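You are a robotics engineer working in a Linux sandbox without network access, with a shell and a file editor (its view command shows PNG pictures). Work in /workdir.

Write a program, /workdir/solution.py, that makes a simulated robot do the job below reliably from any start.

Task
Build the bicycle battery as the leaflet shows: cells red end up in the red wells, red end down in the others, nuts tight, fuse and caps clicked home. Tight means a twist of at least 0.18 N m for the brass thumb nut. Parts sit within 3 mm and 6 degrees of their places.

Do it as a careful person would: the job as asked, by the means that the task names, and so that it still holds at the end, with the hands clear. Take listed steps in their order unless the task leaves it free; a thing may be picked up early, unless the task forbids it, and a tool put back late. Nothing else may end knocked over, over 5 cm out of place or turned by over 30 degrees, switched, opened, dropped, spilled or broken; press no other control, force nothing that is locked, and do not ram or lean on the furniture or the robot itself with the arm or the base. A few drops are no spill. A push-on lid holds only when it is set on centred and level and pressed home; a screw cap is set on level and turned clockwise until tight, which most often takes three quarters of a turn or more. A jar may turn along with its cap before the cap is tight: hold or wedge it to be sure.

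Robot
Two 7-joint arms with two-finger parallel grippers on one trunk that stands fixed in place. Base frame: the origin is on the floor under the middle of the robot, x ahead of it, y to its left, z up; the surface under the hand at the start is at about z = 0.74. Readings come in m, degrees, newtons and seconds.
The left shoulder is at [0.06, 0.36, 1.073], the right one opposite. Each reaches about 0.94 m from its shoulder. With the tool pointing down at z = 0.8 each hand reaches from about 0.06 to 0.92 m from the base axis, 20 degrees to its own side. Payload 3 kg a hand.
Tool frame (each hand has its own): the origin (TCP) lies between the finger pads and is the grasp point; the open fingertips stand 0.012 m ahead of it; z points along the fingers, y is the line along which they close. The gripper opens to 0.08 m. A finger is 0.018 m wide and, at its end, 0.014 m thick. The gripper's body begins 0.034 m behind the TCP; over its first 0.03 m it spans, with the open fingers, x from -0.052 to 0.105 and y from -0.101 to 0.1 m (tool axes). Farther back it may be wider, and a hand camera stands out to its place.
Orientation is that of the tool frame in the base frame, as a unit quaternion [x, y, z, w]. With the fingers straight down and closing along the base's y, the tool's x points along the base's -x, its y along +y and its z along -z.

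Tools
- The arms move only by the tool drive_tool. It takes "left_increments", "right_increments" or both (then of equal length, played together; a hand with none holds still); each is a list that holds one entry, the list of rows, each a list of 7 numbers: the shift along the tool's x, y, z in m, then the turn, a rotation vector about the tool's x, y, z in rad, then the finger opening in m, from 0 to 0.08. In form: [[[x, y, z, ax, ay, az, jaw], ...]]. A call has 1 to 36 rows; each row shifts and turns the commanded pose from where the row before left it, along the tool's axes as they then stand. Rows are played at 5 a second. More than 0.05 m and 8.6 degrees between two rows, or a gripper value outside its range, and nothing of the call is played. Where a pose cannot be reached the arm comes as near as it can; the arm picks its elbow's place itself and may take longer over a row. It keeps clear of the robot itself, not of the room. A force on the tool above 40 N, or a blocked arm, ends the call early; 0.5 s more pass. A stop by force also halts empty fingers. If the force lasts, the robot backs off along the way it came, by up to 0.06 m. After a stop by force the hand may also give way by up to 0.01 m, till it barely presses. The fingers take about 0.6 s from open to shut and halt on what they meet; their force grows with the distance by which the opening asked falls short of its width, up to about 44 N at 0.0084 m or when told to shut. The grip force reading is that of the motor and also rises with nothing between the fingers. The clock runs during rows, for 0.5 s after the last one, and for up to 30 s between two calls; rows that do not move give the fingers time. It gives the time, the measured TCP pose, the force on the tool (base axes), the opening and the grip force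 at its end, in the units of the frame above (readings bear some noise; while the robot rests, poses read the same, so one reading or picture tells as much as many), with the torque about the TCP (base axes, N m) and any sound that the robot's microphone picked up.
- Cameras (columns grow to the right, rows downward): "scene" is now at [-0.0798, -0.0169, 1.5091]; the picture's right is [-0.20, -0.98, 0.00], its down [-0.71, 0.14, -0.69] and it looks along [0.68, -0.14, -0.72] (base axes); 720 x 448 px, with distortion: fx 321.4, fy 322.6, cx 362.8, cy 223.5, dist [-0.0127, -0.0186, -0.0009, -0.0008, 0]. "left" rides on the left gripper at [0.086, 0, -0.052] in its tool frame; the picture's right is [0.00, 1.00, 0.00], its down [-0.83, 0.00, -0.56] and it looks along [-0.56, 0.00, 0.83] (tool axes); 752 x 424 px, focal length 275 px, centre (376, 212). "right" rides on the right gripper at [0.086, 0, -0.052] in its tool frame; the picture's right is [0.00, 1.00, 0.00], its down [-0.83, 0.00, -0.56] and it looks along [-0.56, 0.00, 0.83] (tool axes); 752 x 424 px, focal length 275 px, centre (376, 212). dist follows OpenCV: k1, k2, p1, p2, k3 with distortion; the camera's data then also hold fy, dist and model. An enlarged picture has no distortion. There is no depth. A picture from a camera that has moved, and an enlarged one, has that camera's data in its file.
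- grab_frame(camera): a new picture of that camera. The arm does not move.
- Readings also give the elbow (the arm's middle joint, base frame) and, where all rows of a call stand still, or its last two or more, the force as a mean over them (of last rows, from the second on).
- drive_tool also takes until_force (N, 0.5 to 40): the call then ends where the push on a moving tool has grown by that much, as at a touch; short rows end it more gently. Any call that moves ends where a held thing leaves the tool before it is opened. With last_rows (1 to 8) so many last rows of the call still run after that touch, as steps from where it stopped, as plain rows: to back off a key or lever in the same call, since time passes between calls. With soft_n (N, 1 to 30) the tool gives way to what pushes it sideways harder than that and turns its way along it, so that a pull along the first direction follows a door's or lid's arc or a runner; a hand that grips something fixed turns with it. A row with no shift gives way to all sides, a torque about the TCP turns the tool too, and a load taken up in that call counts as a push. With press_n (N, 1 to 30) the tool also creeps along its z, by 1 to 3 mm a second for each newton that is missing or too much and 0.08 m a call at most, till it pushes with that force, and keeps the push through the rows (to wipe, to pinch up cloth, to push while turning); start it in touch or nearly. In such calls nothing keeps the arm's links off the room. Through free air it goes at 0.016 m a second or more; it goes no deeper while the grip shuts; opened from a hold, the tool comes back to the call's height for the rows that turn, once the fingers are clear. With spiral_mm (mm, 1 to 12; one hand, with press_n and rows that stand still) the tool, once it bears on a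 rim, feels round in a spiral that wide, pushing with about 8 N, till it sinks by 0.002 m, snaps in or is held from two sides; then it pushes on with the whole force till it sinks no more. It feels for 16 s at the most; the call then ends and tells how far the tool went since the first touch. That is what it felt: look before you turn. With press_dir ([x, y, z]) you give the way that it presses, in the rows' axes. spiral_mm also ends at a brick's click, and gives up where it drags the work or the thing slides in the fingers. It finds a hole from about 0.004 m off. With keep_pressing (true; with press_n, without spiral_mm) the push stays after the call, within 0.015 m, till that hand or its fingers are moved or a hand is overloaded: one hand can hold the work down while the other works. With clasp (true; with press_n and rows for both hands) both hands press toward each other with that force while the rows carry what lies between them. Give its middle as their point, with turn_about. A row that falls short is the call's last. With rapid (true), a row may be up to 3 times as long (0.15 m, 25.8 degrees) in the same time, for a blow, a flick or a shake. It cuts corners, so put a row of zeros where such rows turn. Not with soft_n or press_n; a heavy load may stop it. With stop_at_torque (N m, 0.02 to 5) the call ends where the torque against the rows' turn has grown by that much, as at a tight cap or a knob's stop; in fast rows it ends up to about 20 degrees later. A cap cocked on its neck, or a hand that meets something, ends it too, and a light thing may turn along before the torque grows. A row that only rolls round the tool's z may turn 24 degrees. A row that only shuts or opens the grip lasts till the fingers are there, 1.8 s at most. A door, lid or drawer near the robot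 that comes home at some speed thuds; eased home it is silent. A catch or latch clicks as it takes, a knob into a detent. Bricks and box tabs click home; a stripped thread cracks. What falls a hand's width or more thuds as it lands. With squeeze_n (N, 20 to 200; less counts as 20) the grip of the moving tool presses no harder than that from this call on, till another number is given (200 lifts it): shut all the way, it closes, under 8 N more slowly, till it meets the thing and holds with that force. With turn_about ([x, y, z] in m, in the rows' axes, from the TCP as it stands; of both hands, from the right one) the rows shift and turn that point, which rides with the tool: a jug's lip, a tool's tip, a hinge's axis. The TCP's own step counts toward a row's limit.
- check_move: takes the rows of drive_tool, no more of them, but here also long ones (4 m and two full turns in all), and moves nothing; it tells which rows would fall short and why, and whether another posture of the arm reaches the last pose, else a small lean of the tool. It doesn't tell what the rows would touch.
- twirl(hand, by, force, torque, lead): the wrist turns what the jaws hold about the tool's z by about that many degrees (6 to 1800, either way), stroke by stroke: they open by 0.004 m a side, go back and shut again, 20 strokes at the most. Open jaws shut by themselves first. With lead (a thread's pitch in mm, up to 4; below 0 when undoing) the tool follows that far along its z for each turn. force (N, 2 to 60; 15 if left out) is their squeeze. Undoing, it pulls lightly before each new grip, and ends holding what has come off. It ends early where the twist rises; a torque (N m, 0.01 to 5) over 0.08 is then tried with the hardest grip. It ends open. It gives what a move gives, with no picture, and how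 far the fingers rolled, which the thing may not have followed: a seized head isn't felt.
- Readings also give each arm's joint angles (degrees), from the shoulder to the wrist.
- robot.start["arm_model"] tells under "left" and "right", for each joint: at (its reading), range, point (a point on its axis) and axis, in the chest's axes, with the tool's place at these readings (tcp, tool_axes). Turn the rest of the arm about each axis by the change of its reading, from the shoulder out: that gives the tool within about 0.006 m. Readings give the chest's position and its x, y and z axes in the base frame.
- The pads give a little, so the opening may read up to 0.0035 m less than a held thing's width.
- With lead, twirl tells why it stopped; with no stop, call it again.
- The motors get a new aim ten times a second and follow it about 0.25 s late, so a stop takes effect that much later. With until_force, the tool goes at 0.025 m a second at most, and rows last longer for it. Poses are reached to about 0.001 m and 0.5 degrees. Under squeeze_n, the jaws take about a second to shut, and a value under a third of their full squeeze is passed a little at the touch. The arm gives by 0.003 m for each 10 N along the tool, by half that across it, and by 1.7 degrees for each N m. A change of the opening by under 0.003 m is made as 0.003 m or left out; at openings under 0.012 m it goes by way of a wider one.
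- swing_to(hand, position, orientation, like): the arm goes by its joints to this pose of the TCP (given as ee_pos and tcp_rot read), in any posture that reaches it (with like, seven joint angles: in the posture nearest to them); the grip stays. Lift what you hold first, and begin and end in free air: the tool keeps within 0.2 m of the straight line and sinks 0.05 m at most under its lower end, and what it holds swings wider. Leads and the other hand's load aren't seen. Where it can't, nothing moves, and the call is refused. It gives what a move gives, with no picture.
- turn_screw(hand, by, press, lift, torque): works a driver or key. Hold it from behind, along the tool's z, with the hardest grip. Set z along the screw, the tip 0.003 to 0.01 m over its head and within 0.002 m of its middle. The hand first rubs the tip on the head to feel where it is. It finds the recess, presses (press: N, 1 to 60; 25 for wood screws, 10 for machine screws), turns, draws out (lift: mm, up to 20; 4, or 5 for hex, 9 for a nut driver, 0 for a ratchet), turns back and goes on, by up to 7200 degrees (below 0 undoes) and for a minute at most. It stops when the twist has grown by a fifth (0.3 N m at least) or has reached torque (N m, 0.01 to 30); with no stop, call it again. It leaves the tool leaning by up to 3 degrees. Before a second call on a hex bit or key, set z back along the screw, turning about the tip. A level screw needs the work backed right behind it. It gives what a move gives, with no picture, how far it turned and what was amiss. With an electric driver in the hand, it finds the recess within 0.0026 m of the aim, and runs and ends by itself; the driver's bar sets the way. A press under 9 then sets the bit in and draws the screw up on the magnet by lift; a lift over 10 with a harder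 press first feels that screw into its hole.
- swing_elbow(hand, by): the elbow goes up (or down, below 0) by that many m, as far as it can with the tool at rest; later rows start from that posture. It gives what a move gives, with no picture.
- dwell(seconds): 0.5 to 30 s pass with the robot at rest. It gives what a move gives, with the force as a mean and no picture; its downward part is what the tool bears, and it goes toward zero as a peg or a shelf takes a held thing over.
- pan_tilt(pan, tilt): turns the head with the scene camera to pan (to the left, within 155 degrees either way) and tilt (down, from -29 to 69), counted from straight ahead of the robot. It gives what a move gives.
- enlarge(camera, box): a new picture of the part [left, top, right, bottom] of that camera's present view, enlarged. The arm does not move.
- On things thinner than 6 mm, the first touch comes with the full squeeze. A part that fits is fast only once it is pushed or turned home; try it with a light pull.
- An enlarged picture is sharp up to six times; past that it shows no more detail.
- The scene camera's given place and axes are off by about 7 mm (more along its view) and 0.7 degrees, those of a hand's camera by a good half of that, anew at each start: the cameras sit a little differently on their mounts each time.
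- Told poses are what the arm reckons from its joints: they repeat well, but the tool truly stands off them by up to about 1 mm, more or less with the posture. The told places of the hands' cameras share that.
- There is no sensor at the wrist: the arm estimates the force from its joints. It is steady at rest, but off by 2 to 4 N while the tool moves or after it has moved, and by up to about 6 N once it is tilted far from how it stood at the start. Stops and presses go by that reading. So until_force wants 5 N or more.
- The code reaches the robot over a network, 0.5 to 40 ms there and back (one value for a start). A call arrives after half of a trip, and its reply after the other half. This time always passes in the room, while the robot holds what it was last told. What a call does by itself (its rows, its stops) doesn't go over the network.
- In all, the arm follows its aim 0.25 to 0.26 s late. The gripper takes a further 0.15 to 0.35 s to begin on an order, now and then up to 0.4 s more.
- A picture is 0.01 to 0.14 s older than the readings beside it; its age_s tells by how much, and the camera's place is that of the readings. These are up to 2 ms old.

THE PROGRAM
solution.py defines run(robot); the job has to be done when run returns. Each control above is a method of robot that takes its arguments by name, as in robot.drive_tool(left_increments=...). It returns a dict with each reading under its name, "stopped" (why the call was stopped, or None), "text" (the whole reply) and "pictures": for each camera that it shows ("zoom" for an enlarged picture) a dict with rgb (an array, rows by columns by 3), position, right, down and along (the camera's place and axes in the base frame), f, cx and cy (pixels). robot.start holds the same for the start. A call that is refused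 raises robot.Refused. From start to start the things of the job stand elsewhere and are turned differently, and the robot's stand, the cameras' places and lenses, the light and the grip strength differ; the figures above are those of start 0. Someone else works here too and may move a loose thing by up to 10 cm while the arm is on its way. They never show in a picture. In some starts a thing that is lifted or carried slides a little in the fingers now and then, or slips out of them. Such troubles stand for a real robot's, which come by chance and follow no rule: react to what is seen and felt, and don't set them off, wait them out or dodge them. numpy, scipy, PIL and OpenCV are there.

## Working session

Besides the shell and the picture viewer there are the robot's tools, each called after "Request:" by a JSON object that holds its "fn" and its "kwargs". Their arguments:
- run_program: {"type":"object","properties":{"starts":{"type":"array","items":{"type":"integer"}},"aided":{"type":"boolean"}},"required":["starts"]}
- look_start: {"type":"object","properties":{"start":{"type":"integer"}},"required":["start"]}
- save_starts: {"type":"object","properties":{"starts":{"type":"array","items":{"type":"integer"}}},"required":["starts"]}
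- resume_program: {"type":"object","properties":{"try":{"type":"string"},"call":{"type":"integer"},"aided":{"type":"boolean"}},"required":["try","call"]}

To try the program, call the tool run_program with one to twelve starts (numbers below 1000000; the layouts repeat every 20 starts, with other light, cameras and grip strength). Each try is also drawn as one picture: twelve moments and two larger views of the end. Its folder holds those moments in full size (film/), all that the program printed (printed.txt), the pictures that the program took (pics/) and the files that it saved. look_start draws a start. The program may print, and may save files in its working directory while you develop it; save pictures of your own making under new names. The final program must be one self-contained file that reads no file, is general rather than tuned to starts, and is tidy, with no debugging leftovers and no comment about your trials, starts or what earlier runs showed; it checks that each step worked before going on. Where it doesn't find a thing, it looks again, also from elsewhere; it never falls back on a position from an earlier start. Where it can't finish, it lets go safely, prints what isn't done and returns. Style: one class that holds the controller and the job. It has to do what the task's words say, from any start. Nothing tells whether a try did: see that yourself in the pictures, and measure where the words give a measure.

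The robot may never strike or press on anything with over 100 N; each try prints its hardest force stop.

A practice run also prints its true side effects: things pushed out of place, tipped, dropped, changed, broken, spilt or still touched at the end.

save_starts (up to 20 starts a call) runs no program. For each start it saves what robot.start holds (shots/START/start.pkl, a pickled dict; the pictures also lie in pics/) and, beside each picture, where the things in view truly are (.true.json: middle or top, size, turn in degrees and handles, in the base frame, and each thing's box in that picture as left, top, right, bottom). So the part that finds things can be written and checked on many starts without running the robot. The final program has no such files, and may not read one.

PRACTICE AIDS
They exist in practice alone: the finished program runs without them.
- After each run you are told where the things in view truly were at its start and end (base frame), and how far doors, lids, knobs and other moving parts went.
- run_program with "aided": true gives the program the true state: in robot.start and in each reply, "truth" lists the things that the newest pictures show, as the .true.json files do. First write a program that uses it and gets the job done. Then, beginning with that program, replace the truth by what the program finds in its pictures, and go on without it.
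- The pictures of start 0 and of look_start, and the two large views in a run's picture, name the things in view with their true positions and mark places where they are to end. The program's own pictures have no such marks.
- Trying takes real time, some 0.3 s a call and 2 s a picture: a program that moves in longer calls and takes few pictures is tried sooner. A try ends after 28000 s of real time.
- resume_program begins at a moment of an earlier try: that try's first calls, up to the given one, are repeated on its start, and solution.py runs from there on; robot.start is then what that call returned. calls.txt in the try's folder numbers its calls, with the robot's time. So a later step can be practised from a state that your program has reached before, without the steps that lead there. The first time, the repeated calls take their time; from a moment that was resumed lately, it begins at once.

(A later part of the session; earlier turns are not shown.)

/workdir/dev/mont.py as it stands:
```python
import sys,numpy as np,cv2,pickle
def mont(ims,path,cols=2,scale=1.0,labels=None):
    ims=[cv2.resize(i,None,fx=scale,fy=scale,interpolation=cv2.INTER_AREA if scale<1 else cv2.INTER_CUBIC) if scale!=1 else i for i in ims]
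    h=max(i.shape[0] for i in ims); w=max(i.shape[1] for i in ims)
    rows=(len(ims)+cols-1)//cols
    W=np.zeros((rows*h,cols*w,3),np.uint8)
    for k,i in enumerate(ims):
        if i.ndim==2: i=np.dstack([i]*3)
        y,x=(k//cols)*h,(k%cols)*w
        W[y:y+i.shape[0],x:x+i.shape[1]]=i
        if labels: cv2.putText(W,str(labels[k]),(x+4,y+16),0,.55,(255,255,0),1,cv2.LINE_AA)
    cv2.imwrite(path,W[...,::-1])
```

Request:
{"fn": "run_program", "kwargs": {"starts": [40,41,42,43,44,45,46,47,48,49]}}

```text
start 40: the program ran to its end; ended at 3 s after 11 calls; force stops 0; side effects: none; picture: runs/008_start40/film.png
truly, at the start (base frame, m): battery base middle [0.638, -0.197, 0.801], turned -105.0 degrees; lithium cell middle [0.685, 0.04, 0.78], turned -105.0 degrees; lithium cell middle [0.721, 0.173, 0.78], turned -105.0 degrees; lithium cell middle [0.746, 0.071, 0.78], turned -105.0 degrees; lithium cell middle [0.709, 0.129, 0.78], turned -105.0 degrees; lithium cell middle [0.734, 0.027, 0.78], turned -105.0 degrees; lithium cell middle [0.769, 0.16, 0.78], turned -105.0 degrees; lithium cell middle [0.697, 0.084, 0.78], turned -105.0 degrees; lithium cell middle [0.722, -0.017, 0.78], turned -105.0 degrees; lithium cell middle [0.757, 0.116, 0.78], turned -105.0 degrees; lithium cell middle [0.673, -0.004, 0.78], turned -105.0 degrees; cell holder middle [0.473, -0.425, 0.759], turned -13.0 degrees; contact board middle [0.593, -0.453, 0.765], turned -104.0 degrees; battery cover middle [0.766, -0.216, 0.797], turned 70.0 degrees; spacer tube middle [0.599, 0.143, 0.758], turned -121.0 degrees; spacer tube middle [0.449, -0.153, 0.758], turned -1.0 degrees
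truly, at the end (base frame, m): battery base middle [0.638, -0.197, 0.801], turned -105.0 degrees; lithium cell middle [0.685, 0.04, 0.78], turned -105.0 degrees; lithium cell middle [0.721, 0.173, 0.78], turned -105.0 degrees; lithium cell middle [0.746, 0.071, 0.78], turned -105.0 degrees; lithium cell middle [0.709, 0.129, 0.78], turned -105.0 degrees; lithium cell middle [0.734, 0.027, 0.78], turned -105.0 degrees; lithium cell middle [0.769, 0.16, 0.78], turned -105.0 degrees; lithium cell middle [0.697, 0.084, 0.78], turned -105.0 degrees; lithium cell middle [0.722, -0.017, 0.78], turned -105.0 degrees; lithium cell middle [0.757, 0.116, 0.78], turned -105.0 degrees; lithium cell middle [0.673, -0.004, 0.78], turned -105.0 degrees; cell holder middle [0.473, -0.425, 0.759], turned -13.0 degrees; contact board middle [0.593, -0.453, 0.765], turned -104.0 degrees; battery cover middle [0.766, -0.216, 0.797], turned 70.0 degrees; spacer tube middle [0.599, 0.143, 0.758], turned -121.0 degrees; spacer tube middle [0.449, -0.153, 0.758], turned -1.0 degrees

start 41: the program ran to its end; ended at 3 s after 11 calls; force stops 0; side effects: none; picture: runs/008_start41/film.png
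truly, at the start (base frame, m): battery base middle [0.604, -0.139, 0.801], turned 137.0 degrees; lithium cell middle [0.5, 0.152, 0.78], turned -87.0 degrees; lithium cell middle [0.494, 0.29, 0.78], turned -87.0 degrees; lithium cell middle [0.548, 0.2, 0.78], turned -87.0 degrees; lithium cell middle [0.496, 0.244, 0.78], turned -87.0 degrees; lithium cell middle [0.55, 0.154, 0.78], turned -87.0 degrees; lithium cell middle [0.544, 0.292, 0.78], turned -87.0 degrees; lithium cell middle [0.498, 0.198, 0.78], turned -87.0 degrees; lithium cell middle [0.552, 0.108, 0.78], turned -87.0 degrees; lithium cell middle [0.546, 0.246, 0.78], turned -87.0 degrees; lithium cell middle [0.502, 0.106, 0.78], turned -87.0 degrees; cell holder middle [0.434, -0.351, 0.763], turned 87.0 degrees; contact board middle [0.519, -0.363, 0.765], turned -87.0 degrees; battery cover middle [0.762, -0.435, 0.797], turned 7.0 degrees; spacer tube middle [0.688, 0.078, 0.758], turned -155.0 degrees; spacer tube middle [0.371, -0.1, 0.758], turned 148.0 degrees
truly, at the end (base frame, m): battery base middle [0.604, -0.139, 0.801], turned 137.0 degrees; lithium cell middle [0.5, 0.152, 0.78], turned -87.0 degrees; lithium cell middle [0.494, 0.29, 0.78], turned -87.0 degrees; lithium cell middle [0.548, 0.2, 0.78], turned -87.0 degrees; lithium cell middle [0.496, 0.244, 0.78], turned -87.0 degrees; lithium cell middle [0.55, 0.154, 0.78], turned -87.0 degrees; lithium cell middle [0.544, 0.292, 0.78], turned -87.0 degrees; lithium cell middle [0.498, 0.198, 0.78], turned -87.0 degrees; lithium cell middle [0.552, 0.108, 0.78], turned -87.0 degrees; lithium cell middle [0.546, 0.246, 0.78], turned -87.0 degrees; lithium cell middle [0.502, 0.106, 0.78], turned -87.0 degrees; cell holder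 middle [0.434, -0.351, 0.763], turned 87.0 degrees; contact board middle [0.519, -0.363, 0.765], turned -87.0 degrees; battery cover middle [0.762, -0.435, 0.797], turned 7.0 degrees; spacer tube middle [0.688, 0.078, 0.758], turned -155.0 degrees; spacer tube middle [0.371, -0.1, 0.758], turned 148.0 degrees

start 42: the program ran to its end; ended at 3 s after 11 calls; force stops 0; side effects: none; picture: runs/008_start42/film.png
truly, at the start (base frame, m): battery base middle [0.551, -0.151, 0.801], turned -72.0 degrees; lithium cell middle [0.509, 0.07, 0.78], turned -98.0 degrees; lithium cell middle [0.528, 0.207, 0.78], turned -98.0 degrees; lithium cell middle [0.565, 0.109, 0.78], turned -98.0 degrees; lithium cell middle [0.521, 0.161, 0.78], turned -98.0 degrees; lithium cell middle [0.558, 0.063, 0.78], turned -98.0 degrees; lithium cell middle [0.577, 0.2, 0.78], turned -98.0 degrees; lithium cell middle [0.515, 0.116, 0.78], turned -98.0 degrees; lithium cell middle [0.552, 0.018, 0.78], turned -98.0 degrees; lithium cell middle [0.571, 0.155, 0.78], turned -98.0 degrees; lithium cell middle [0.503, 0.025, 0.78], turned -98.0 degrees; cell holder middle [0.398, -0.489, 0.758], turned -55.0 degrees; contact board middle [0.531, -0.439, 0.765], turned -95.0 degrees; battery cover middle [0.647, -0.39, 0.797], turned -102.0 degrees; spacer tube middle [0.679, 0.217, 0.758], turned -134.0 degrees; spacer tube middle [0.429, -0.036, 0.758], turned 83.0 degrees
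truly, at the end (base frame, m): battery base middle [0.551, -0.151, 0.801], turned -72.0 degrees; lithium cell middle [0.509, 0.07, 0.78], turned -98.0 degrees; lithium cell middle [0.528, 0.207, 0.78], turned -98.0 degrees; lithium cell middle [0.565, 0.109, 0.78], turned -98.0 degrees; lithium cell middle [0.521, 0.161, 0.78], turned -98.0 degrees; lithium cell middle [0.558, 0.063, 0.78], turned -98.0 degrees; lithium cell middle [0.577, 0.2, 0.78], turned -98.0 degrees; lithium cell middle [0.515, 0.116, 0.78], turned -98.0 degrees; lithium cell middle [0.552, 0.018, 0.78], turned -98.0 degrees; lithium cell middle [0.571, 0.155, 0.78], turned -98.0 degrees; lithium cell middle [0.503, 0.025, 0.78], turned -98.0 degrees; cell holder middle [0.398, -0.489, 0.758], turned -55.0 degrees; contact board middle [0.531, -0.439, 0.765], turned -95.0 degrees; battery cover middle [0.647, -0.39, 0.797], turned -102.0 degrees; spacer tube middle [0.679, 0.217, 0.758], turned -134.0 degrees; spacer tube middle [0.429, -0.036, 0.758], turned 83.0 degrees

start 43: the program ran to its end; ended at 2 s after 11 calls; force stops 0; side effects: none; picture: runs/008_start43/film.png
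truly, at the start (base frame, m): battery base middle [0.684, 0.066, 0.801], turned -107.0 degrees; lithium cell middle [0.554, 0.273, 0.78], turned -107.0 degrees; lithium cell middle [0.595, 0.405, 0.78], turned -107.0 degrees; lithium cell middle [0.616, 0.302, 0.78], turned -107.0 degrees; lithium cell middle [0.582, 0.361, 0.78], turned -107.0 degrees; lithium cell middle [0.602, 0.259, 0.78], turned -107.0 degrees; lithium cell middle [0.643, 0.39, 0.78], turned -107.0 degrees; lithium cell middle [0.568, 0.317, 0.78], turned -107.0 degrees; lithium cell middle [0.589, 0.215, 0.78], turned -107.0 degrees; lithium cell middle [0.629, 0.346, 0.78], turned -107.0 degrees; lithium cell middle [0.541, 0.229, 0.78], turned -107.0 degrees; cell holder middle [0.494, 0.04, 0.761], turned -18.0 degrees; contact board middle [0.511, -0.2, 0.765], turned -90.0 degrees; battery cover middle [0.663, -0.176, 0.797], turned 101.0 degrees; spacer tube middle [0.414, 0.131, 0.758], turned 0.0 degrees; spacer tube middle [0.494, 0.489, 0.758], turned 111.0 degrees
truly, at the end (base frame, m): battery base middle [0.684, 0.066, 0.801], turned -107.0 degrees; lithium cell middle [0.554, 0.273, 0.78], turned -107.0 degrees; lithium cell middle [0.595, 0.405, 0.78], turned -107.0 degrees; lithium cell middle [0.616, 0.302, 0.78], turned -107.0 degrees; lithium cell middle [0.582, 0.361, 0.78], turned -107.0 degrees; lithium cell middle [0.602, 0.259, 0.78], turned -107.0 degrees; lithium cell middle [0.643, 0.39, 0.78], turned -107.0 degrees; lithium cell middle [0.568, 0.317, 0.78], turned -107.0 degrees; lithium cell middle [0.589, 0.215, 0.78], turned -107.0 degrees; lithium cell middle [0.629, 0.346, 0.78], turned -107.0 degrees; lithium cell middle [0.541, 0.229, 0.78], turned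 -107.0 degrees; cell holder middle [0.494, 0.04, 0.761], turned -18.0 degrees; contact board middle [0.511, -0.2, 0.765], turned -90.0 degrees; battery cover middle [0.663, -0.176, 0.797], turned 101.0 degrees; spacer tube middle [0.414, 0.131, 0.758], turned 0.0 degrees; spacer tube middle [0.494, 0.489, 0.758], turned 111.0 degrees

start 44: the program ran to its end; ended at 2 s after 11 calls; force stops 0; side effects: none; picture: runs/008_start44/film.png
truly, at the start (base frame, m): battery base middle [0.637, -0.082, 0.801], turned -135.0 degrees; lithium cell middle [0.621, 0.172, 0.78], turned -86.0 degrees; lithium cell middle [0.612, 0.31, 0.78], turned -86.0 degrees; lithium cell middle [0.668, 0.221, 0.78], turned -86.0 degrees; lithium cell middle [0.615, 0.264, 0.78], turned -86.0 degrees; lithium cell middle [0.671, 0.175, 0.78], turned -86.0 degrees; lithium cell middle [0.662, 0.313, 0.78], turned -86.0 degrees; lithium cell middle [0.618, 0.218, 0.78], turned -86.0 degrees; lithium cell middle [0.674, 0.129, 0.78], turned -86.0 degrees; lithium cell middle [0.665, 0.267, 0.78], turned -86.0 degrees; lithium cell middle [0.624, 0.126, 0.78], turned -86.0 degrees; cell holder middle [0.449, -0.385, 0.751], turned -94.0 degrees; contact board middle [0.584, -0.346, 0.765], turned -92.0 degrees; battery cover middle [0.823, -0.314, 0.797], turned 4.0 degrees; spacer tube middle [0.699, 0.066, 0.758], turned 92.0 degrees; spacer tube middle [0.549, 0.163, 0.758], turned -39.0 degrees
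truly, at the end (base frame, m): battery base middle [0.637, -0.082, 0.801], turned -135.0 degrees; lithium cell middle [0.621, 0.172, 0.78], turned -86.0 degrees; lithium cell middle [0.612, 0.31, 0.78], turned -86.0 degrees; lithium cell middle [0.668, 0.221, 0.78], turned -86.0 degrees; lithium cell middle [0.615, 0.264, 0.78], turned -86.0 degrees; lithium cell middle [0.671, 0.175, 0.78], turned -86.0 degrees; lithium cell middle [0.662, 0.313, 0.78], turned -86.0 degrees; lithium cell middle [0.618, 0.218, 0.78], turned -86.0 degrees; lithium cell middle [0.674, 0.129, 0.78], turned -86.0 degrees; lithium cell middle [0.665, 0.267, 0.78], turned -86.0 degrees; lithium cell middle [0.624, 0.126, 0.78], turned -86.0 degrees; cell holder middle [0.449, -0.385, 0.751], turned -94.0 degrees; contact board middle [0.584, -0.346, 0.765], turned -92.0 degrees; battery cover middle [0.823, -0.314, 0.797], turned 4.0 degrees; spacer tube middle [0.699, 0.066, 0.758], turned 92.0 degrees; spacer tube middle [0.549, 0.163, 0.758], turned -39.0 degrees

start 45: the program ran to its end; ended at 3 s after 11 calls; force stops 0; side effects: none; picture: runs/008_start45/film.png
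truly, at the start (base frame, m): 
truly, at the end (base frame, m):

start 46: the program ran to its end; ended at 2 s after 11 calls; force stops 0; side effects: none; picture: runs/008_start46/film.png
truly, at the start (base frame, m): battery base middle [0.662, -0.037, 0.801], turned -14.0 degrees; lithium cell middle [0.694, 0.206, 0.78], turned -59.0 degrees; lithium cell middle [0.624, 0.325, 0.78], turned -59.0 degrees; lithium cell middle [0.714, 0.271, 0.78], turned -59.0 degrees; lithium cell middle [0.647, 0.285, 0.78], turned -59.0 degrees; lithium cell middle [0.737, 0.232, 0.78], turned -59.0 degrees; lithium cell middle [0.667, 0.35, 0.78], turned -59.0 degrees; lithium cell middle [0.671, 0.245, 0.78], turned -59.0 degrees; lithium cell middle [0.761, 0.192, 0.78], turned -59.0 degrees; lithium cell middle [0.69, 0.311, 0.78], turned -59.0 degrees; lithium cell middle [0.718, 0.166, 0.78], turned -59.0 degrees; cell holder middle [0.428, -0.134, 0.746], turned -90.0 degrees; contact board middle [0.487, -0.329, 0.762], turned 180.0 degrees; battery cover middle [0.842, -0.257, 0.797], turned -176.0 degrees; spacer tube middle [0.437, 0.406, 0.758], turned -101.0 degrees; spacer tube middle [0.524, 0.103, 0.758], turned 85.0 degrees
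truly, at the end (base frame, m): battery base middle [0.662, -0.037, 0.801], turned -14.0 degrees; lithium cell middle [0.694, 0.206, 0.78], turned -59.0 degrees; lithium cell middle [0.624, 0.325, 0.78], turned -59.0 degrees; lithium cell middle [0.714, 0.271, 0.78], turned -59.0 degrees; lithium cell middle [0.647, 0.285, 0.78], turned -59.0 degrees; lithium cell middle [0.737, 0.232, 0.78], turned -59.0 degrees; lithium cell middle [0.667, 0.35, 0.78], turned -59.0 degrees; lithium cell middle [0.671, 0.245, 0.78], turned -59.0 degrees; lithium cell middle [0.761, 0.192, 0.78], turned -59.0 degrees; lithium cell middle [0.69, 0.311, 0.78], turned -59.0 degrees; lithium cell middle [0.718, 0.166, 0.78], turned -59.0 degrees; cell holder middle [0.428, -0.134, 0.746], turned -90.0 degrees; contact board middle [0.487, -0.329, 0.762], turned 180.0 degrees; battery cover middle [0.842, -0.257, 0.797], turned -176.0 degrees; spacer tube middle [0.437, 0.406, 0.758], turned -101.0 degrees; spacer tube middle [0.524, 0.103, 0.758], turned 85.0 degrees

start 47: the program ran to its end; ended at 2 s after 11 calls; force stops 0; side effects: none; picture: runs/008_start47/film.png
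truly, at the start (base frame, m): battery base middle [0.536, -0.008, 0.801], turned -173.0 degrees; lithium cell middle [0.462, 0.162, 0.78], turned -90.0 degrees; lithium cell middle [0.461, 0.3, 0.78], turned -90.0 degrees; lithium cell middle [0.512, 0.209, 0.78], turned -90.0 degrees; lithium cell middle [0.461, 0.254, 0.78], turned -90.0 degrees; lithium cell middle [0.512, 0.163, 0.78], turned -90.0 degrees; lithium cell middle [0.511, 0.301, 0.78], turned -90.0 degrees; lithium cell middle [0.462, 0.208, 0.78], turned -90.0 degrees; lithium cell middle [0.512, 0.117, 0.78], turned -90.0 degrees; lithium cell middle [0.511, 0.255, 0.78], turned -90.0 degrees; lithium cell middle [0.462, 0.116, 0.78], turned -90.0 degrees; cell holder middle [0.346, -0.287, 0.763], turned 63.0 degrees; contact board middle [0.44, -0.416, 0.754], turned 66.0 degrees; battery cover middle [0.565, -0.208, 0.797], turned -89.0 degrees; spacer tube middle [0.349, 0.183, 0.758], turned -26.0 degrees; spacer tube middle [0.632, 0.276, 0.758], turned 62.0 degrees
truly, at the end (base frame, m): battery base middle [0.536, -0.008, 0.801], turned -173.0 degrees; lithium cell middle [0.462, 0.162, 0.78], turned -90.0 degrees; lithium cell middle [0.461, 0.3, 0.78], turned -90.0 degrees; lithium cell middle [0.512, 0.209, 0.78], turned -90.0 degrees; lithium cell middle [0.461, 0.254, 0.78], turned -90.0 degrees; lithium cell middle [0.512, 0.163, 0.78], turned -90.0 degrees; lithium cell middle [0.511, 0.301, 0.78], turned -90.0 degrees; lithium cell middle [0.462, 0.208, 0.78], turned -90.0 degrees; lithium cell middle [0.512, 0.117, 0.78], turned -90.0 degrees; lithium cell middle [0.511, 0.255, 0.78], turned -90.0 degrees; lithium cell middle [0.462, 0.116, 0.78], turned -90.0 degrees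; cell holder middle [0.346, -0.287, 0.763], turned 63.0 degrees; contact board middle [0.44, -0.416, 0.754], turned 66.0 degrees; battery cover middle [0.565, -0.208, 0.797], turned -89.0 degrees; spacer tube middle [0.349, 0.183, 0.758], turned -26.0 degrees; spacer tube middle [0.632, 0.276, 0.758], turned 62.0 degrees

start 48: the program ran to its end; ended at 3 s after 11 calls; force stops 0; side effects: none; picture: runs/008_start48/film.png
truly, at the start (base frame, m): battery base middle [0.739, 0.034, 0.801], turned -84.0 degrees; lithium cell middle [0.633, 0.21, 0.78], turned -82.0 degrees; lithium cell middle [0.615, 0.347, 0.78], turned -82.0 degrees; lithium cell middle [0.677, 0.262, 0.78], turned -82.0 degrees; lithium cell middle [0.621, 0.301, 0.78], turned -82.0 degrees; lithium cell middle [0.683, 0.217, 0.78], turned -82.0 degrees; lithium cell middle [0.664, 0.354, 0.78], turned -82.0 degrees; lithium cell middle [0.627, 0.256, 0.78], turned -82.0 degrees; lithium cell middle [0.689, 0.171, 0.78], turned -82.0 degrees; lithium cell middle [0.67, 0.308, 0.78], turned -82.0 degrees; lithium cell middle [0.64, 0.164, 0.78], turned -82.0 degrees; cell holder middle [0.529, -0.25, 0.763], turned -90.0 degrees; contact board middle [0.591, 0.003, 0.758], turned -148.0 degrees; battery cover middle [0.84, -0.32, 0.797], turned -4.0 degrees; spacer tube middle [0.613, 0.454, 0.758], turned 97.0 degrees; spacer tube middle [0.445, -0.029, 0.758], turned 87.0 degrees
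truly, at the end (base frame, m): battery base middle [0.739, 0.034, 0.801], turned -84.0 degrees; lithium cell middle [0.633, 0.21, 0.78], turned -82.0 degrees; lithium cell middle [0.615, 0.347, 0.78], turned -82.0 degrees; lithium cell middle [0.677, 0.262, 0.78], turned -82.0 degrees; lithium cell middle [0.621, 0.301, 0.78], turned -82.0 degrees; lithium cell middle [0.683, 0.217, 0.78], turned -82.0 degrees; lithium cell middle [0.664, 0.354, 0.78], turned -82.0 degrees; lithium cell middle [0.627, 0.256, 0.78], turned -82.0 degrees; lithium cell middle [0.689, 0.171, 0.78], turned -82.0 degrees; lithium cell middle [0.67, 0.308, 0.78], turned -82.0 degrees; lithium cell middle [0.64, 0.164, 0.78], turned -82.0 degrees; cell holder middle [0.529, -0.25, 0.763], turned -90.0 degrees; contact board middle [0.591, 0.003, 0.758], turned -148.0 degrees; battery cover middle [0.84, -0.32, 0.797], turned -4.0 degrees; spacer tube middle [0.613, 0.454, 0.758], turned 97.0 degrees; spacer tube middle [0.445, -0.029, 0.758], turned 87.0 degrees

start 49: the program ran to its end; ended at 2 s after 11 calls; force stops 0; side effects: none; picture: runs/008_start49/film.png
truly, at the start (base frame, m): battery base middle [0.634, -0.063, 0.801], turned 87.0 degrees; lithium cell middle [0.522, 0.281, 0.78], turned -100.0 degrees; lithium cell middle [0.546, 0.417, 0.78], turned -100.0 degrees; lithium cell middle [0.579, 0.318, 0.78], turned -100.0 degrees; lithium cell middle [0.538, 0.372, 0.78], turned -100.0 degrees; lithium cell middle [0.571, 0.273, 0.78], turned -100.0 degrees; lithium cell middle [0.595, 0.409, 0.78], turned -100.0 degrees; lithium cell middle [0.53, 0.327, 0.78], turned -100.0 degrees; lithium cell middle [0.563, 0.227, 0.78], turned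 -100.0 degrees; lithium cell middle [0.587, 0.363, 0.78], turned -100.0 degrees; lithium cell middle [0.514, 0.236, 0.78], turned -100.0 degrees; cell holder middle [0.42, 0.023, 0.758], turned 89.0 degrees; contact board middle [0.549, -0.319, 0.758], turned 84.0 degrees; battery cover middle [0.738, -0.253, 0.797], turned -8.0 degrees; spacer tube middle [0.54, 0.028, 0.758], turned -81.0 degrees; spacer tube middle [0.538, 0.113, 0.758], turned -135.0 degrees
truly, at the end (base frame, m): battery base middle [0.634, -0.063, 0.801], turned 87.0 degrees; lithium cell middle [0.522, 0.281, 0.78], turned -100.0 degrees; lithium cell middle [0.546, 0.417, 0.78], turned -100.0 degrees; lithium cell middle [0.579, 0.318, 0.78], turned -100.0 degrees; lithium cell middle [0.538, 0.372, 0.78], turned -100.0 degrees; lithium cell middle [0.571, 0.273, 0.78], turned -100.0 degrees; lithium cell middle [0.595, 0.409, 0.78], turned -100.0 degrees; lithium cell middle [0.53, 0.327, 0.78], turned -100.0 degrees; lithium cell middle [0.563, 0.227, 0.78], turned -100.0 degrees; lithium cell middle [0.587, 0.363, 0.78], turned -100.0 degrees; lithium cell middle [0.514, 0.236, 0.78], turned -100.0 degrees; cell holder middle [0.42, 0.023, 0.758], turned 89.0 degrees; contact board middle [0.549, -0.319, 0.758], turned 84.0 degrees; battery cover middle [0.738, -0.253, 0.797], turned -8.0 degrees; spacer tube middle [0.54, 0.028, 0.758], turned -81.0 degrees; spacer tube middle [0.538, 0.113, 0.758], turned -135.0 degrees
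```

Request:
{"fn": "run_program", "kwargs": {"starts": [50,51,52,53,54,55,56,57,58,59]}}

```text
start 50: the program ran to its end; ended at 2 s after 11 calls; force stops 0; side effects: none; picture: runs/009_start50/film.png
truly, at the start (base frame, m): battery base middle [0.56, -0.004, 0.801], turned 100.0 degrees; lithium cell middle [0.504, 0.228, 0.78], turned -95.0 degrees; lithium cell middle [0.517, 0.365, 0.78], turned -95.0 degrees; lithium cell middle [0.558, 0.269, 0.78], turned -95.0 degrees; lithium cell middle [0.513, 0.319, 0.78], turned -95.0 degrees; lithium cell middle [0.554, 0.223, 0.78], turned -95.0 degrees; lithium cell middle [0.567, 0.36, 0.78], turned -95.0 degrees; lithium cell middle [0.508, 0.273, 0.78], turned -95.0 degrees; lithium cell middle [0.55, 0.177, 0.78], turned -95.0 degrees; lithium cell middle [0.563, 0.314, 0.78], turned -95.0 degrees; lithium cell middle [0.5, 0.182, 0.78], turned -95.0 degrees; cell holder middle [0.465, -0.367, 0.762], turned -112.0 degrees; contact board middle [0.666, -0.001, 0.748], turned -96.0 degrees; battery cover middle [0.759, -0.254, 0.797], turned -105.0 degrees; spacer tube middle [0.436, 0.379, 0.758], turned 128.0 degrees; spacer tube middle [0.368, 0.304, 0.758], turned -18.0 degrees
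truly, at the end (base frame, m): battery base middle [0.56, -0.004, 0.801], turned 100.0 degrees; lithium cell middle [0.504, 0.228, 0.78], turned -95.0 degrees; lithium cell middle [0.517, 0.365, 0.78], turned -95.0 degrees; lithium cell middle [0.558, 0.269, 0.78], turned -95.0 degrees; lithium cell middle [0.513, 0.319, 0.78], turned -95.0 degrees; lithium cell middle [0.554, 0.223, 0.78], turned -95.0 degrees; lithium cell middle [0.567, 0.36, 0.78], turned -95.0 degrees; lithium cell middle [0.508, 0.273, 0.78], turned -95.0 degrees; lithium cell middle [0.55, 0.177, 0.78], turned -95.0 degrees; lithium cell middle [0.563, 0.314, 0.78], turned -95.0 degrees; lithium cell middle [0.5, 0.182, 0.78], turned -95.0 degrees; cell holder middle [0.465, -0.367, 0.762], turned -112.0 degrees; contact board middle [0.666, -0.001, 0.748], turned -96.0 degrees; battery cover middle [0.759, -0.254, 0.797], turned -105.0 degrees; spacer tube middle [0.436, 0.379, 0.758], turned 128.0 degrees; spacer tube middle [0.368, 0.304, 0.758], turned -18.0 degrees

start 51: the program ran to its end; ended at 2 s after 11 calls; force stops 0; side effects: none; picture: runs/009_start51/film.png
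truly, at the start (base frame, m): battery base middle [0.734, -0.115, 0.801], turned 96.0 degrees; lithium cell middle [0.646, 0.196, 0.78], turned -81.0 degrees; lithium cell middle [0.624, 0.332, 0.78], turned -81.0 degrees; lithium cell middle [0.688, 0.25, 0.78], turned -81.0 degrees; lithium cell middle [0.631, 0.287, 0.78], turned -81.0 degrees; lithium cell middle [0.695, 0.204, 0.78], turned -81.0 degrees; lithium cell middle [0.673, 0.34, 0.78], turned -81.0 degrees; lithium cell middle [0.639, 0.242, 0.78], turned -81.0 degrees; lithium cell middle [0.703, 0.159, 0.78], turned -81.0 degrees; lithium cell middle [0.681, 0.295, 0.78], turned -81.0 degrees; lithium cell middle [0.653, 0.151, 0.78], turned -81.0 degrees; cell holder middle [0.485, -0.338, 0.759], turned -131.0 degrees; contact board middle [0.537, -0.19, 0.758], turned 180.0 degrees; battery cover middle [0.794, -0.365, 0.797], turned 36.0 degrees; spacer tube middle [0.697, 0.094, 0.758], turned 15.0 degrees; spacer tube middle [0.491, 0.272, 0.758], turned 139.0 degrees
truly, at the end (base frame, m): battery base middle [0.734, -0.115, 0.801], turned 96.0 degrees; lithium cell middle [0.646, 0.196, 0.78], turned -81.0 degrees; lithium cell middle [0.624, 0.332, 0.78], turned -81.0 degrees; lithium cell middle [0.688, 0.25, 0.78], turned -81.0 degrees; lithium cell middle [0.631, 0.287, 0.78], turned -81.0 degrees; lithium cell middle [0.695, 0.204, 0.78], turned -81.0 degrees; lithium cell middle [0.673, 0.34, 0.78], turned -81.0 degrees; lithium cell middle [0.639, 0.242, 0.78], turned -81.0 degrees; lithium cell middle [0.703, 0.159, 0.78], turned -81.0 degrees; lithium cell middle [0.681, 0.295, 0.78], turned -81.0 degrees; lithium cell middle [0.653, 0.151, 0.78], turned -81.0 degrees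; cell holder middle [0.485, -0.338, 0.759], turned -131.0 degrees; contact board middle [0.537, -0.19, 0.758], turned 180.0 degrees; battery cover middle [0.794, -0.365, 0.797], turned 36.0 degrees; spacer tube middle [0.697, 0.094, 0.758], turned 15.0 degrees; spacer tube middle [0.491, 0.272, 0.758], turned 139.0 degrees

start 52: the program ran to its end; ended at 2 s after 11 calls; force stops 0; side effects: none; picture: runs/009_start52/film.png
truly, at the start (base frame, m): battery base middle [0.586, -0.131, 0.801], turned 49.0 degrees; lithium cell middle [0.611, 0.129, 0.78], turned -112.0 degrees; lithium cell middle [0.662, 0.258, 0.78], turned -112.0 degrees; lithium cell middle [0.674, 0.154, 0.78], turned -112.0 degrees; lithium cell middle [0.645, 0.215, 0.78], turned -112.0 degrees; lithium cell middle [0.657, 0.111, 0.78], turned -112.0 degrees; lithium cell middle [0.708, 0.239, 0.78], turned -112.0 degrees; lithium cell middle [0.628, 0.172, 0.78], turned -112.0 degrees; lithium cell middle [0.64, 0.068, 0.78], turned -112.0 degrees; lithium cell middle [0.691, 0.196, 0.78], turned -112.0 degrees; lithium cell middle [0.594, 0.087, 0.78], turned -112.0 degrees; cell holder middle [0.402, -0.378, 0.746], turned 96.0 degrees; contact board middle [0.561, -0.35, 0.765], turned -90.0 degrees; battery cover middle [0.653, -0.425, 0.797], turned -86.0 degrees; spacer tube middle [0.476, -0.06, 0.758], turned 99.0 degrees; spacer tube middle [0.433, 0.144, 0.758], turned -49.0 degrees
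truly, at the end (base frame, m): battery base middle [0.586, -0.131, 0.801], turned 49.0 degrees; lithium cell middle [0.611, 0.129, 0.78], turned -112.0 degrees; lithium cell middle [0.662, 0.258, 0.78], turned -112.0 degrees; lithium cell middle [0.674, 0.154, 0.78], turned -112.0 degrees; lithium cell middle [0.645, 0.215, 0.78], turned -112.0 degrees; lithium cell middle [0.657, 0.111, 0.78], turned -112.0 degrees; lithium cell middle [0.708, 0.239, 0.78], turned -112.0 degrees; lithium cell middle [0.628, 0.172, 0.78], turned -112.0 degrees; lithium cell middle [0.64, 0.068, 0.78], turned -112.0 degrees; lithium cell middle [0.691, 0.196, 0.78], turned -112.0 degrees; lithium cell middle [0.594, 0.087, 0.78], turned -112.0 degrees; cell holder middle [0.402, -0.378, 0.746], turned 96.0 degrees; contact board middle [0.561, -0.35, 0.765], turned -90.0 degrees; battery cover middle [0.653, -0.425, 0.797], turned -86.0 degrees; spacer tube middle [0.476, -0.06, 0.758], turned 99.0 degrees; spacer tube middle [0.433, 0.144, 0.758], turned -49.0 degrees

start 53: the program ran to its end; ended at 2 s after 11 calls; force stops 0; side effects: none; picture: runs/009_start53/film.png
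truly, at the start (base frame, m): 
truly, at the end (base frame, m):

start 54: the program ran to its end; ended at 3 s after 11 calls; force stops 0; side effects: none; picture: runs/009_start54/film.png
truly, at the start (base frame, m): battery base middle [0.436, -0.086, 0.801], turned 178.0 degrees; lithium cell middle [0.544, 0.107, 0.78], turned -120.0 degrees; lithium cell middle [0.612, 0.227, 0.78], turned -120.0 degrees; lithium cell middle [0.61, 0.122, 0.78], turned -120.0 degrees; lithium cell middle [0.589, 0.187, 0.78], turned -120.0 degrees; lithium cell middle [0.587, 0.082, 0.78], turned -120.0 degrees; lithium cell middle [0.656, 0.202, 0.78], turned -120.0 degrees; lithium cell middle [0.567, 0.147, 0.78], turned -120.0 degrees; lithium cell middle [0.564, 0.042, 0.78], turned -120.0 degrees; lithium cell middle [0.633, 0.162, 0.78], turned -120.0 degrees; lithium cell middle [0.521, 0.067, 0.78], turned -120.0 degrees; cell holder middle [0.343, -0.358, 0.759], turned -99.0 degrees; contact board middle [0.511, -0.35, 0.765], turned -90.0 degrees; battery cover middle [0.647, -0.419, 0.797], turned -60.0 degrees; spacer tube middle [0.663, -0.038, 0.758], turned -64.0 degrees; spacer tube middle [0.346, 0.033, 0.758], turned -126.0 degrees
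truly, at the end (base frame, m): battery base middle [0.436, -0.086, 0.801], turned 178.0 degrees; lithium cell middle [0.544, 0.107, 0.78], turned -120.0 degrees; lithium cell middle [0.612, 0.227, 0.78], turned -120.0 degrees; lithium cell middle [0.61, 0.122, 0.78], turned -120.0 degrees; lithium cell middle [0.589, 0.187, 0.78], turned -120.0 degrees; lithium cell middle [0.587, 0.082, 0.78], turned -120.0 degrees; lithium cell middle [0.656, 0.202, 0.78], turned -120.0 degrees; lithium cell middle [0.567, 0.147, 0.78], turned -120.0 degrees; lithium cell middle [0.564, 0.042, 0.78], turned -120.0 degrees; lithium cell middle [0.633, 0.162, 0.78], turned -120.0 degrees; lithium cell middle [0.521, 0.067, 0.78], turned -120.0 degrees; cell holder middle [0.343, -0.358, 0.759], turned -99.0 degrees; contact board middle [0.511, -0.35, 0.765], turned -90.0 degrees; battery cover middle [0.647, -0.419, 0.797], turned -60.0 degrees; spacer tube middle [0.663, -0.038, 0.758], turned -64.0 degrees; spacer tube middle [0.346, 0.033, 0.758], turned -126.0 degrees

start 55: the program ran to its end; ended at 3 s after 11 calls; force stops 0; side effects: none; picture: runs/009_start55/film.png
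truly, at the start (base frame, m): 
truly, at the end (base frame, m):

start 56: the program ran to its end; ended at 2 s after 11 calls; force stops 0; side effects: none; picture: runs/009_start56/film.png
truly, at the start (base frame, m): battery base middle [0.668, 0.007, 0.801], turned -98.0 degrees; lithium cell middle [0.612, 0.195, 0.78], turned -95.0 degrees; lithium cell middle [0.625, 0.332, 0.78], turned -95.0 degrees; lithium cell middle [0.667, 0.236, 0.78], turned -95.0 degrees; lithium cell middle [0.621, 0.287, 0.78], turned -95.0 degrees; lithium cell middle [0.662, 0.19, 0.78], turned -95.0 degrees; lithium cell middle [0.675, 0.328, 0.78], turned -95.0 degrees; lithium cell middle [0.617, 0.241, 0.78], turned -95.0 degrees; lithium cell middle [0.658, 0.144, 0.78], turned -95.0 degrees; lithium cell middle [0.671, 0.282, 0.78], turned -95.0 degrees; lithium cell middle [0.608, 0.149, 0.78], turned -95.0 degrees; cell holder middle [0.444, -0.377, 0.763], turned 116.0 degrees; contact board middle [0.643, -0.368, 0.752], turned 12.0 degrees; battery cover middle [0.706, -0.216, 0.797], turned 99.0 degrees; spacer tube middle [0.531, 0.018, 0.758], turned 161.0 degrees; spacer tube middle [0.493, 0.009, 0.758], turned -147.0 degrees
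truly, at the end (base frame, m): battery base middle [0.668, 0.007, 0.801], turned -98.0 degrees; lithium cell middle [0.612, 0.195, 0.78], turned -95.0 degrees; lithium cell middle [0.625, 0.332, 0.78], turned -95.0 degrees; lithium cell middle [0.667, 0.236, 0.78], turned -95.0 degrees; lithium cell middle [0.621, 0.287, 0.78], turned -95.0 degrees; lithium cell middle [0.662, 0.19, 0.78], turned -95.0 degrees; lithium cell middle [0.675, 0.328, 0.78], turned -95.0 degrees; lithium cell middle [0.617, 0.241, 0.78], turned -95.0 degrees; lithium cell middle [0.658, 0.144, 0.78], turned -95.0 degrees; lithium cell middle [0.671, 0.282, 0.78], turned -95.0 degrees; lithium cell middle [0.608, 0.149, 0.78], turned -95.0 degrees; cell holder middle [0.444, -0.377, 0.763], turned 116.0 degrees; contact board middle [0.643, -0.368, 0.752], turned 12.0 degrees; battery cover middle [0.706, -0.216, 0.797], turned 99.0 degrees; spacer tube middle [0.531, 0.018, 0.758], turned 161.0 degrees; spacer tube middle [0.493, 0.009, 0.758], turned -147.0 degrees

start 57: the program ran to its end; ended at 2 s after 11 calls; force stops 0; side effects: none; picture: runs/009_start57/film.png
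truly, at the start (base frame, m): 
truly, at the end (base frame, m):

start 58: the program ran to its end; ended at 3 s after 11 calls; force stops 0; side effects: none; picture: runs/009_start58/film.png
truly, at the start (base frame, m): battery base middle [0.698, -0.156, 0.801], turned -160.0 degrees; lithium cell middle [0.714, 0.066, 0.78], turned -82.0 degrees; lithium cell middle [0.695, 0.203, 0.78], turned -82.0 degrees; lithium cell middle [0.757, 0.119, 0.78], turned -82.0 degrees; lithium cell middle [0.701, 0.157, 0.78], turned -82.0 degrees; lithium cell middle [0.764, 0.073, 0.78], turned -82.0 degrees; lithium cell middle [0.744, 0.21, 0.78], turned -82.0 degrees; lithium cell middle [0.708, 0.112, 0.78], turned -82.0 degrees; lithium cell middle [0.77, 0.028, 0.78], turned -82.0 degrees; lithium cell middle [0.751, 0.164, 0.78], turned -82.0 degrees; lithium cell middle [0.721, 0.021, 0.78], turned -82.0 degrees; cell holder middle [0.475, -0.361, 0.759], turned 81.0 degrees; contact board middle [0.59, -0.366, 0.765], turned -82.0 degrees; battery cover middle [0.751, -0.353, 0.797], turned 107.0 degrees; spacer tube middle [0.54, 0.253, 0.758], turned -162.0 degrees; spacer tube middle [0.581, 0.033, 0.758], turned -29.0 degrees
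truly, at the end (base frame, m): battery base middle [0.698, -0.156, 0.801], turned -160.0 degrees; lithium cell middle [0.714, 0.066, 0.78], turned -82.0 degrees; lithium cell middle [0.695, 0.203, 0.78], turned -82.0 degrees; lithium cell middle [0.757, 0.119, 0.78], turned -82.0 degrees; lithium cell middle [0.701, 0.157, 0.78], turned -82.0 degrees; lithium cell middle [0.764, 0.073, 0.78], turned -82.0 degrees; lithium cell middle [0.744, 0.21, 0.78], turned -82.0 degrees; lithium cell middle [0.708, 0.112, 0.78], turned -82.0 degrees; lithium cell middle [0.77, 0.028, 0.78], turned -82.0 degrees; lithium cell middle [0.751, 0.164, 0.78], turned -82.0 degrees; lithium cell middle [0.721, 0.021, 0.78], turned -82.0 degrees; cell holder middle [0.475, -0.361, 0.759], turned 81.0 degrees; contact board middle [0.59, -0.366, 0.765], turned -82.0 degrees; battery cover middle [0.751, -0.353, 0.797], turned 107.0 degrees; spacer tube middle [0.54, 0.253, 0.758], turned -162.0 degrees; spacer tube middle [0.581, 0.033, 0.758], turned -29.0 degrees

start 59: the program ran to its end; ended at 2 s after 11 calls; force stops 0; side effects: none; picture: runs/009_start59/film.png
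truly, at the start (base frame, m): battery base middle [0.549, -0.014, 0.801], turned 89.0 degrees; lithium cell middle [0.6, 0.188, 0.78], turned -58.0 degrees; lithium cell middle [0.528, 0.305, 0.78], turned -58.0 degrees; lithium cell middle [0.619, 0.253, 0.78], turned -58.0 degrees; lithium cell middle [0.552, 0.266, 0.78], turned -58.0 degrees; lithium cell middle [0.643, 0.214, 0.78], turned -58.0 degrees; lithium cell middle [0.571, 0.331, 0.78], turned -58.0 degrees; lithium cell middle [0.576, 0.227, 0.78], turned -58.0 degrees; lithium cell middle [0.667, 0.175, 0.78], turned -58.0 degrees; lithium cell middle [0.595, 0.292, 0.78], turned -58.0 degrees; lithium cell middle [0.625, 0.149, 0.78], turned -58.0 degrees; cell holder middle [0.349, -0.255, 0.746], turned 87.0 degrees; contact board middle [0.518, -0.299, 0.765], turned -48.0 degrees; battery cover middle [0.712, -0.288, 0.797], turned 157.0 degrees; spacer tube middle [0.508, 0.439, 0.758], turned -94.0 degrees; spacer tube middle [0.56, 0.401, 0.758], turned -80.0 degrees
truly, at the end (base frame, m): battery base middle [0.549, -0.014, 0.801], turned 89.0 degrees; lithium cell middle [0.6, 0.188, 0.78], turned -58.0 degrees; lithium cell middle [0.528, 0.305, 0.78], turned -58.0 degrees; lithium cell middle [0.619, 0.253, 0.78], turned -58.0 degrees; lithium cell middle [0.552, 0.266, 0.78], turned -58.0 degrees; lithium cell middle [0.643, 0.214, 0.78], turned -58.0 degrees; lithium cell middle [0.571, 0.331, 0.78], turned -58.0 degrees; lithium cell middle [0.576, 0.227, 0.78], turned -58.0 degrees; lithium cell middle [0.667, 0.175, 0.78], turned -58.0 degrees; lithium cell middle [0.595, 0.292, 0.78], turned -58.0 degrees; lithium cell middle [0.625, 0.149, 0.78], turned -58.0 degrees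; cell holder middle [0.349, -0.255, 0.746], turned 87.0 degrees; contact board middle [0.518, -0.299, 0.765], turned -48.0 degrees; battery cover middle [0.712, -0.288, 0.797], turned 157.0 degrees; spacer tube middle [0.508, 0.439, 0.758], turned -94.0 degrees; spacer tube middle [0.56, 0.401, 0.758], turned -80.0 degrees
```

```bash
cd /workdir; ls runs | tail -20 | tr '\n' ' '
```

```text
008_start40 008_start41 008_start42 008_start43 008_start44 008_start45 008_start46 008_start47 008_start48 008_start49 009_start50 009_start51 009_start52 009_start53 009_start54 009_start55 009_start56 009_start57 009_start58 009_start59 
```

```bash
cd /workdir; cat > dev/mos.py <<'EOF'
import sys,glob; sys.path.insert(0,'/workdir/dev')
from mont import *
def mosaic(pics):
    wide=pics[0]['rgb'].astype(np.float32); t=[]
    for k,p in enumerate(pics[1:]):
        u,v=k//2,k%2; ref=wide[v*159:(v+1)*159,94+u*282:94+(u+1)*282]
        im=p['rgb'].astype(np.float32); g=ref.mean((0,1))/im.mean((0,1)); t.append(np.clip(im*g,0,255))
    return np.vstack([np.hstack([t[0],t[2]]),np.hstack([t[1],t[3]])]).astype(np.uint8)
def load(s):
    return pickle.load(open(glob.glob(f'/workdir/runs/00[789]_start{s}/log.pkl')[0],'rb'))
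if __name__=='__main__':
    out=[mosaic(load(s)[1]['pics'])[:,250:1350] for s in (44,47,49,51,53,54)]
    mont(out,'/workdir/v/a.png',cols=2,scale=.8)
EOF
python3 dev/mos.py
```

```text
(no output)
```

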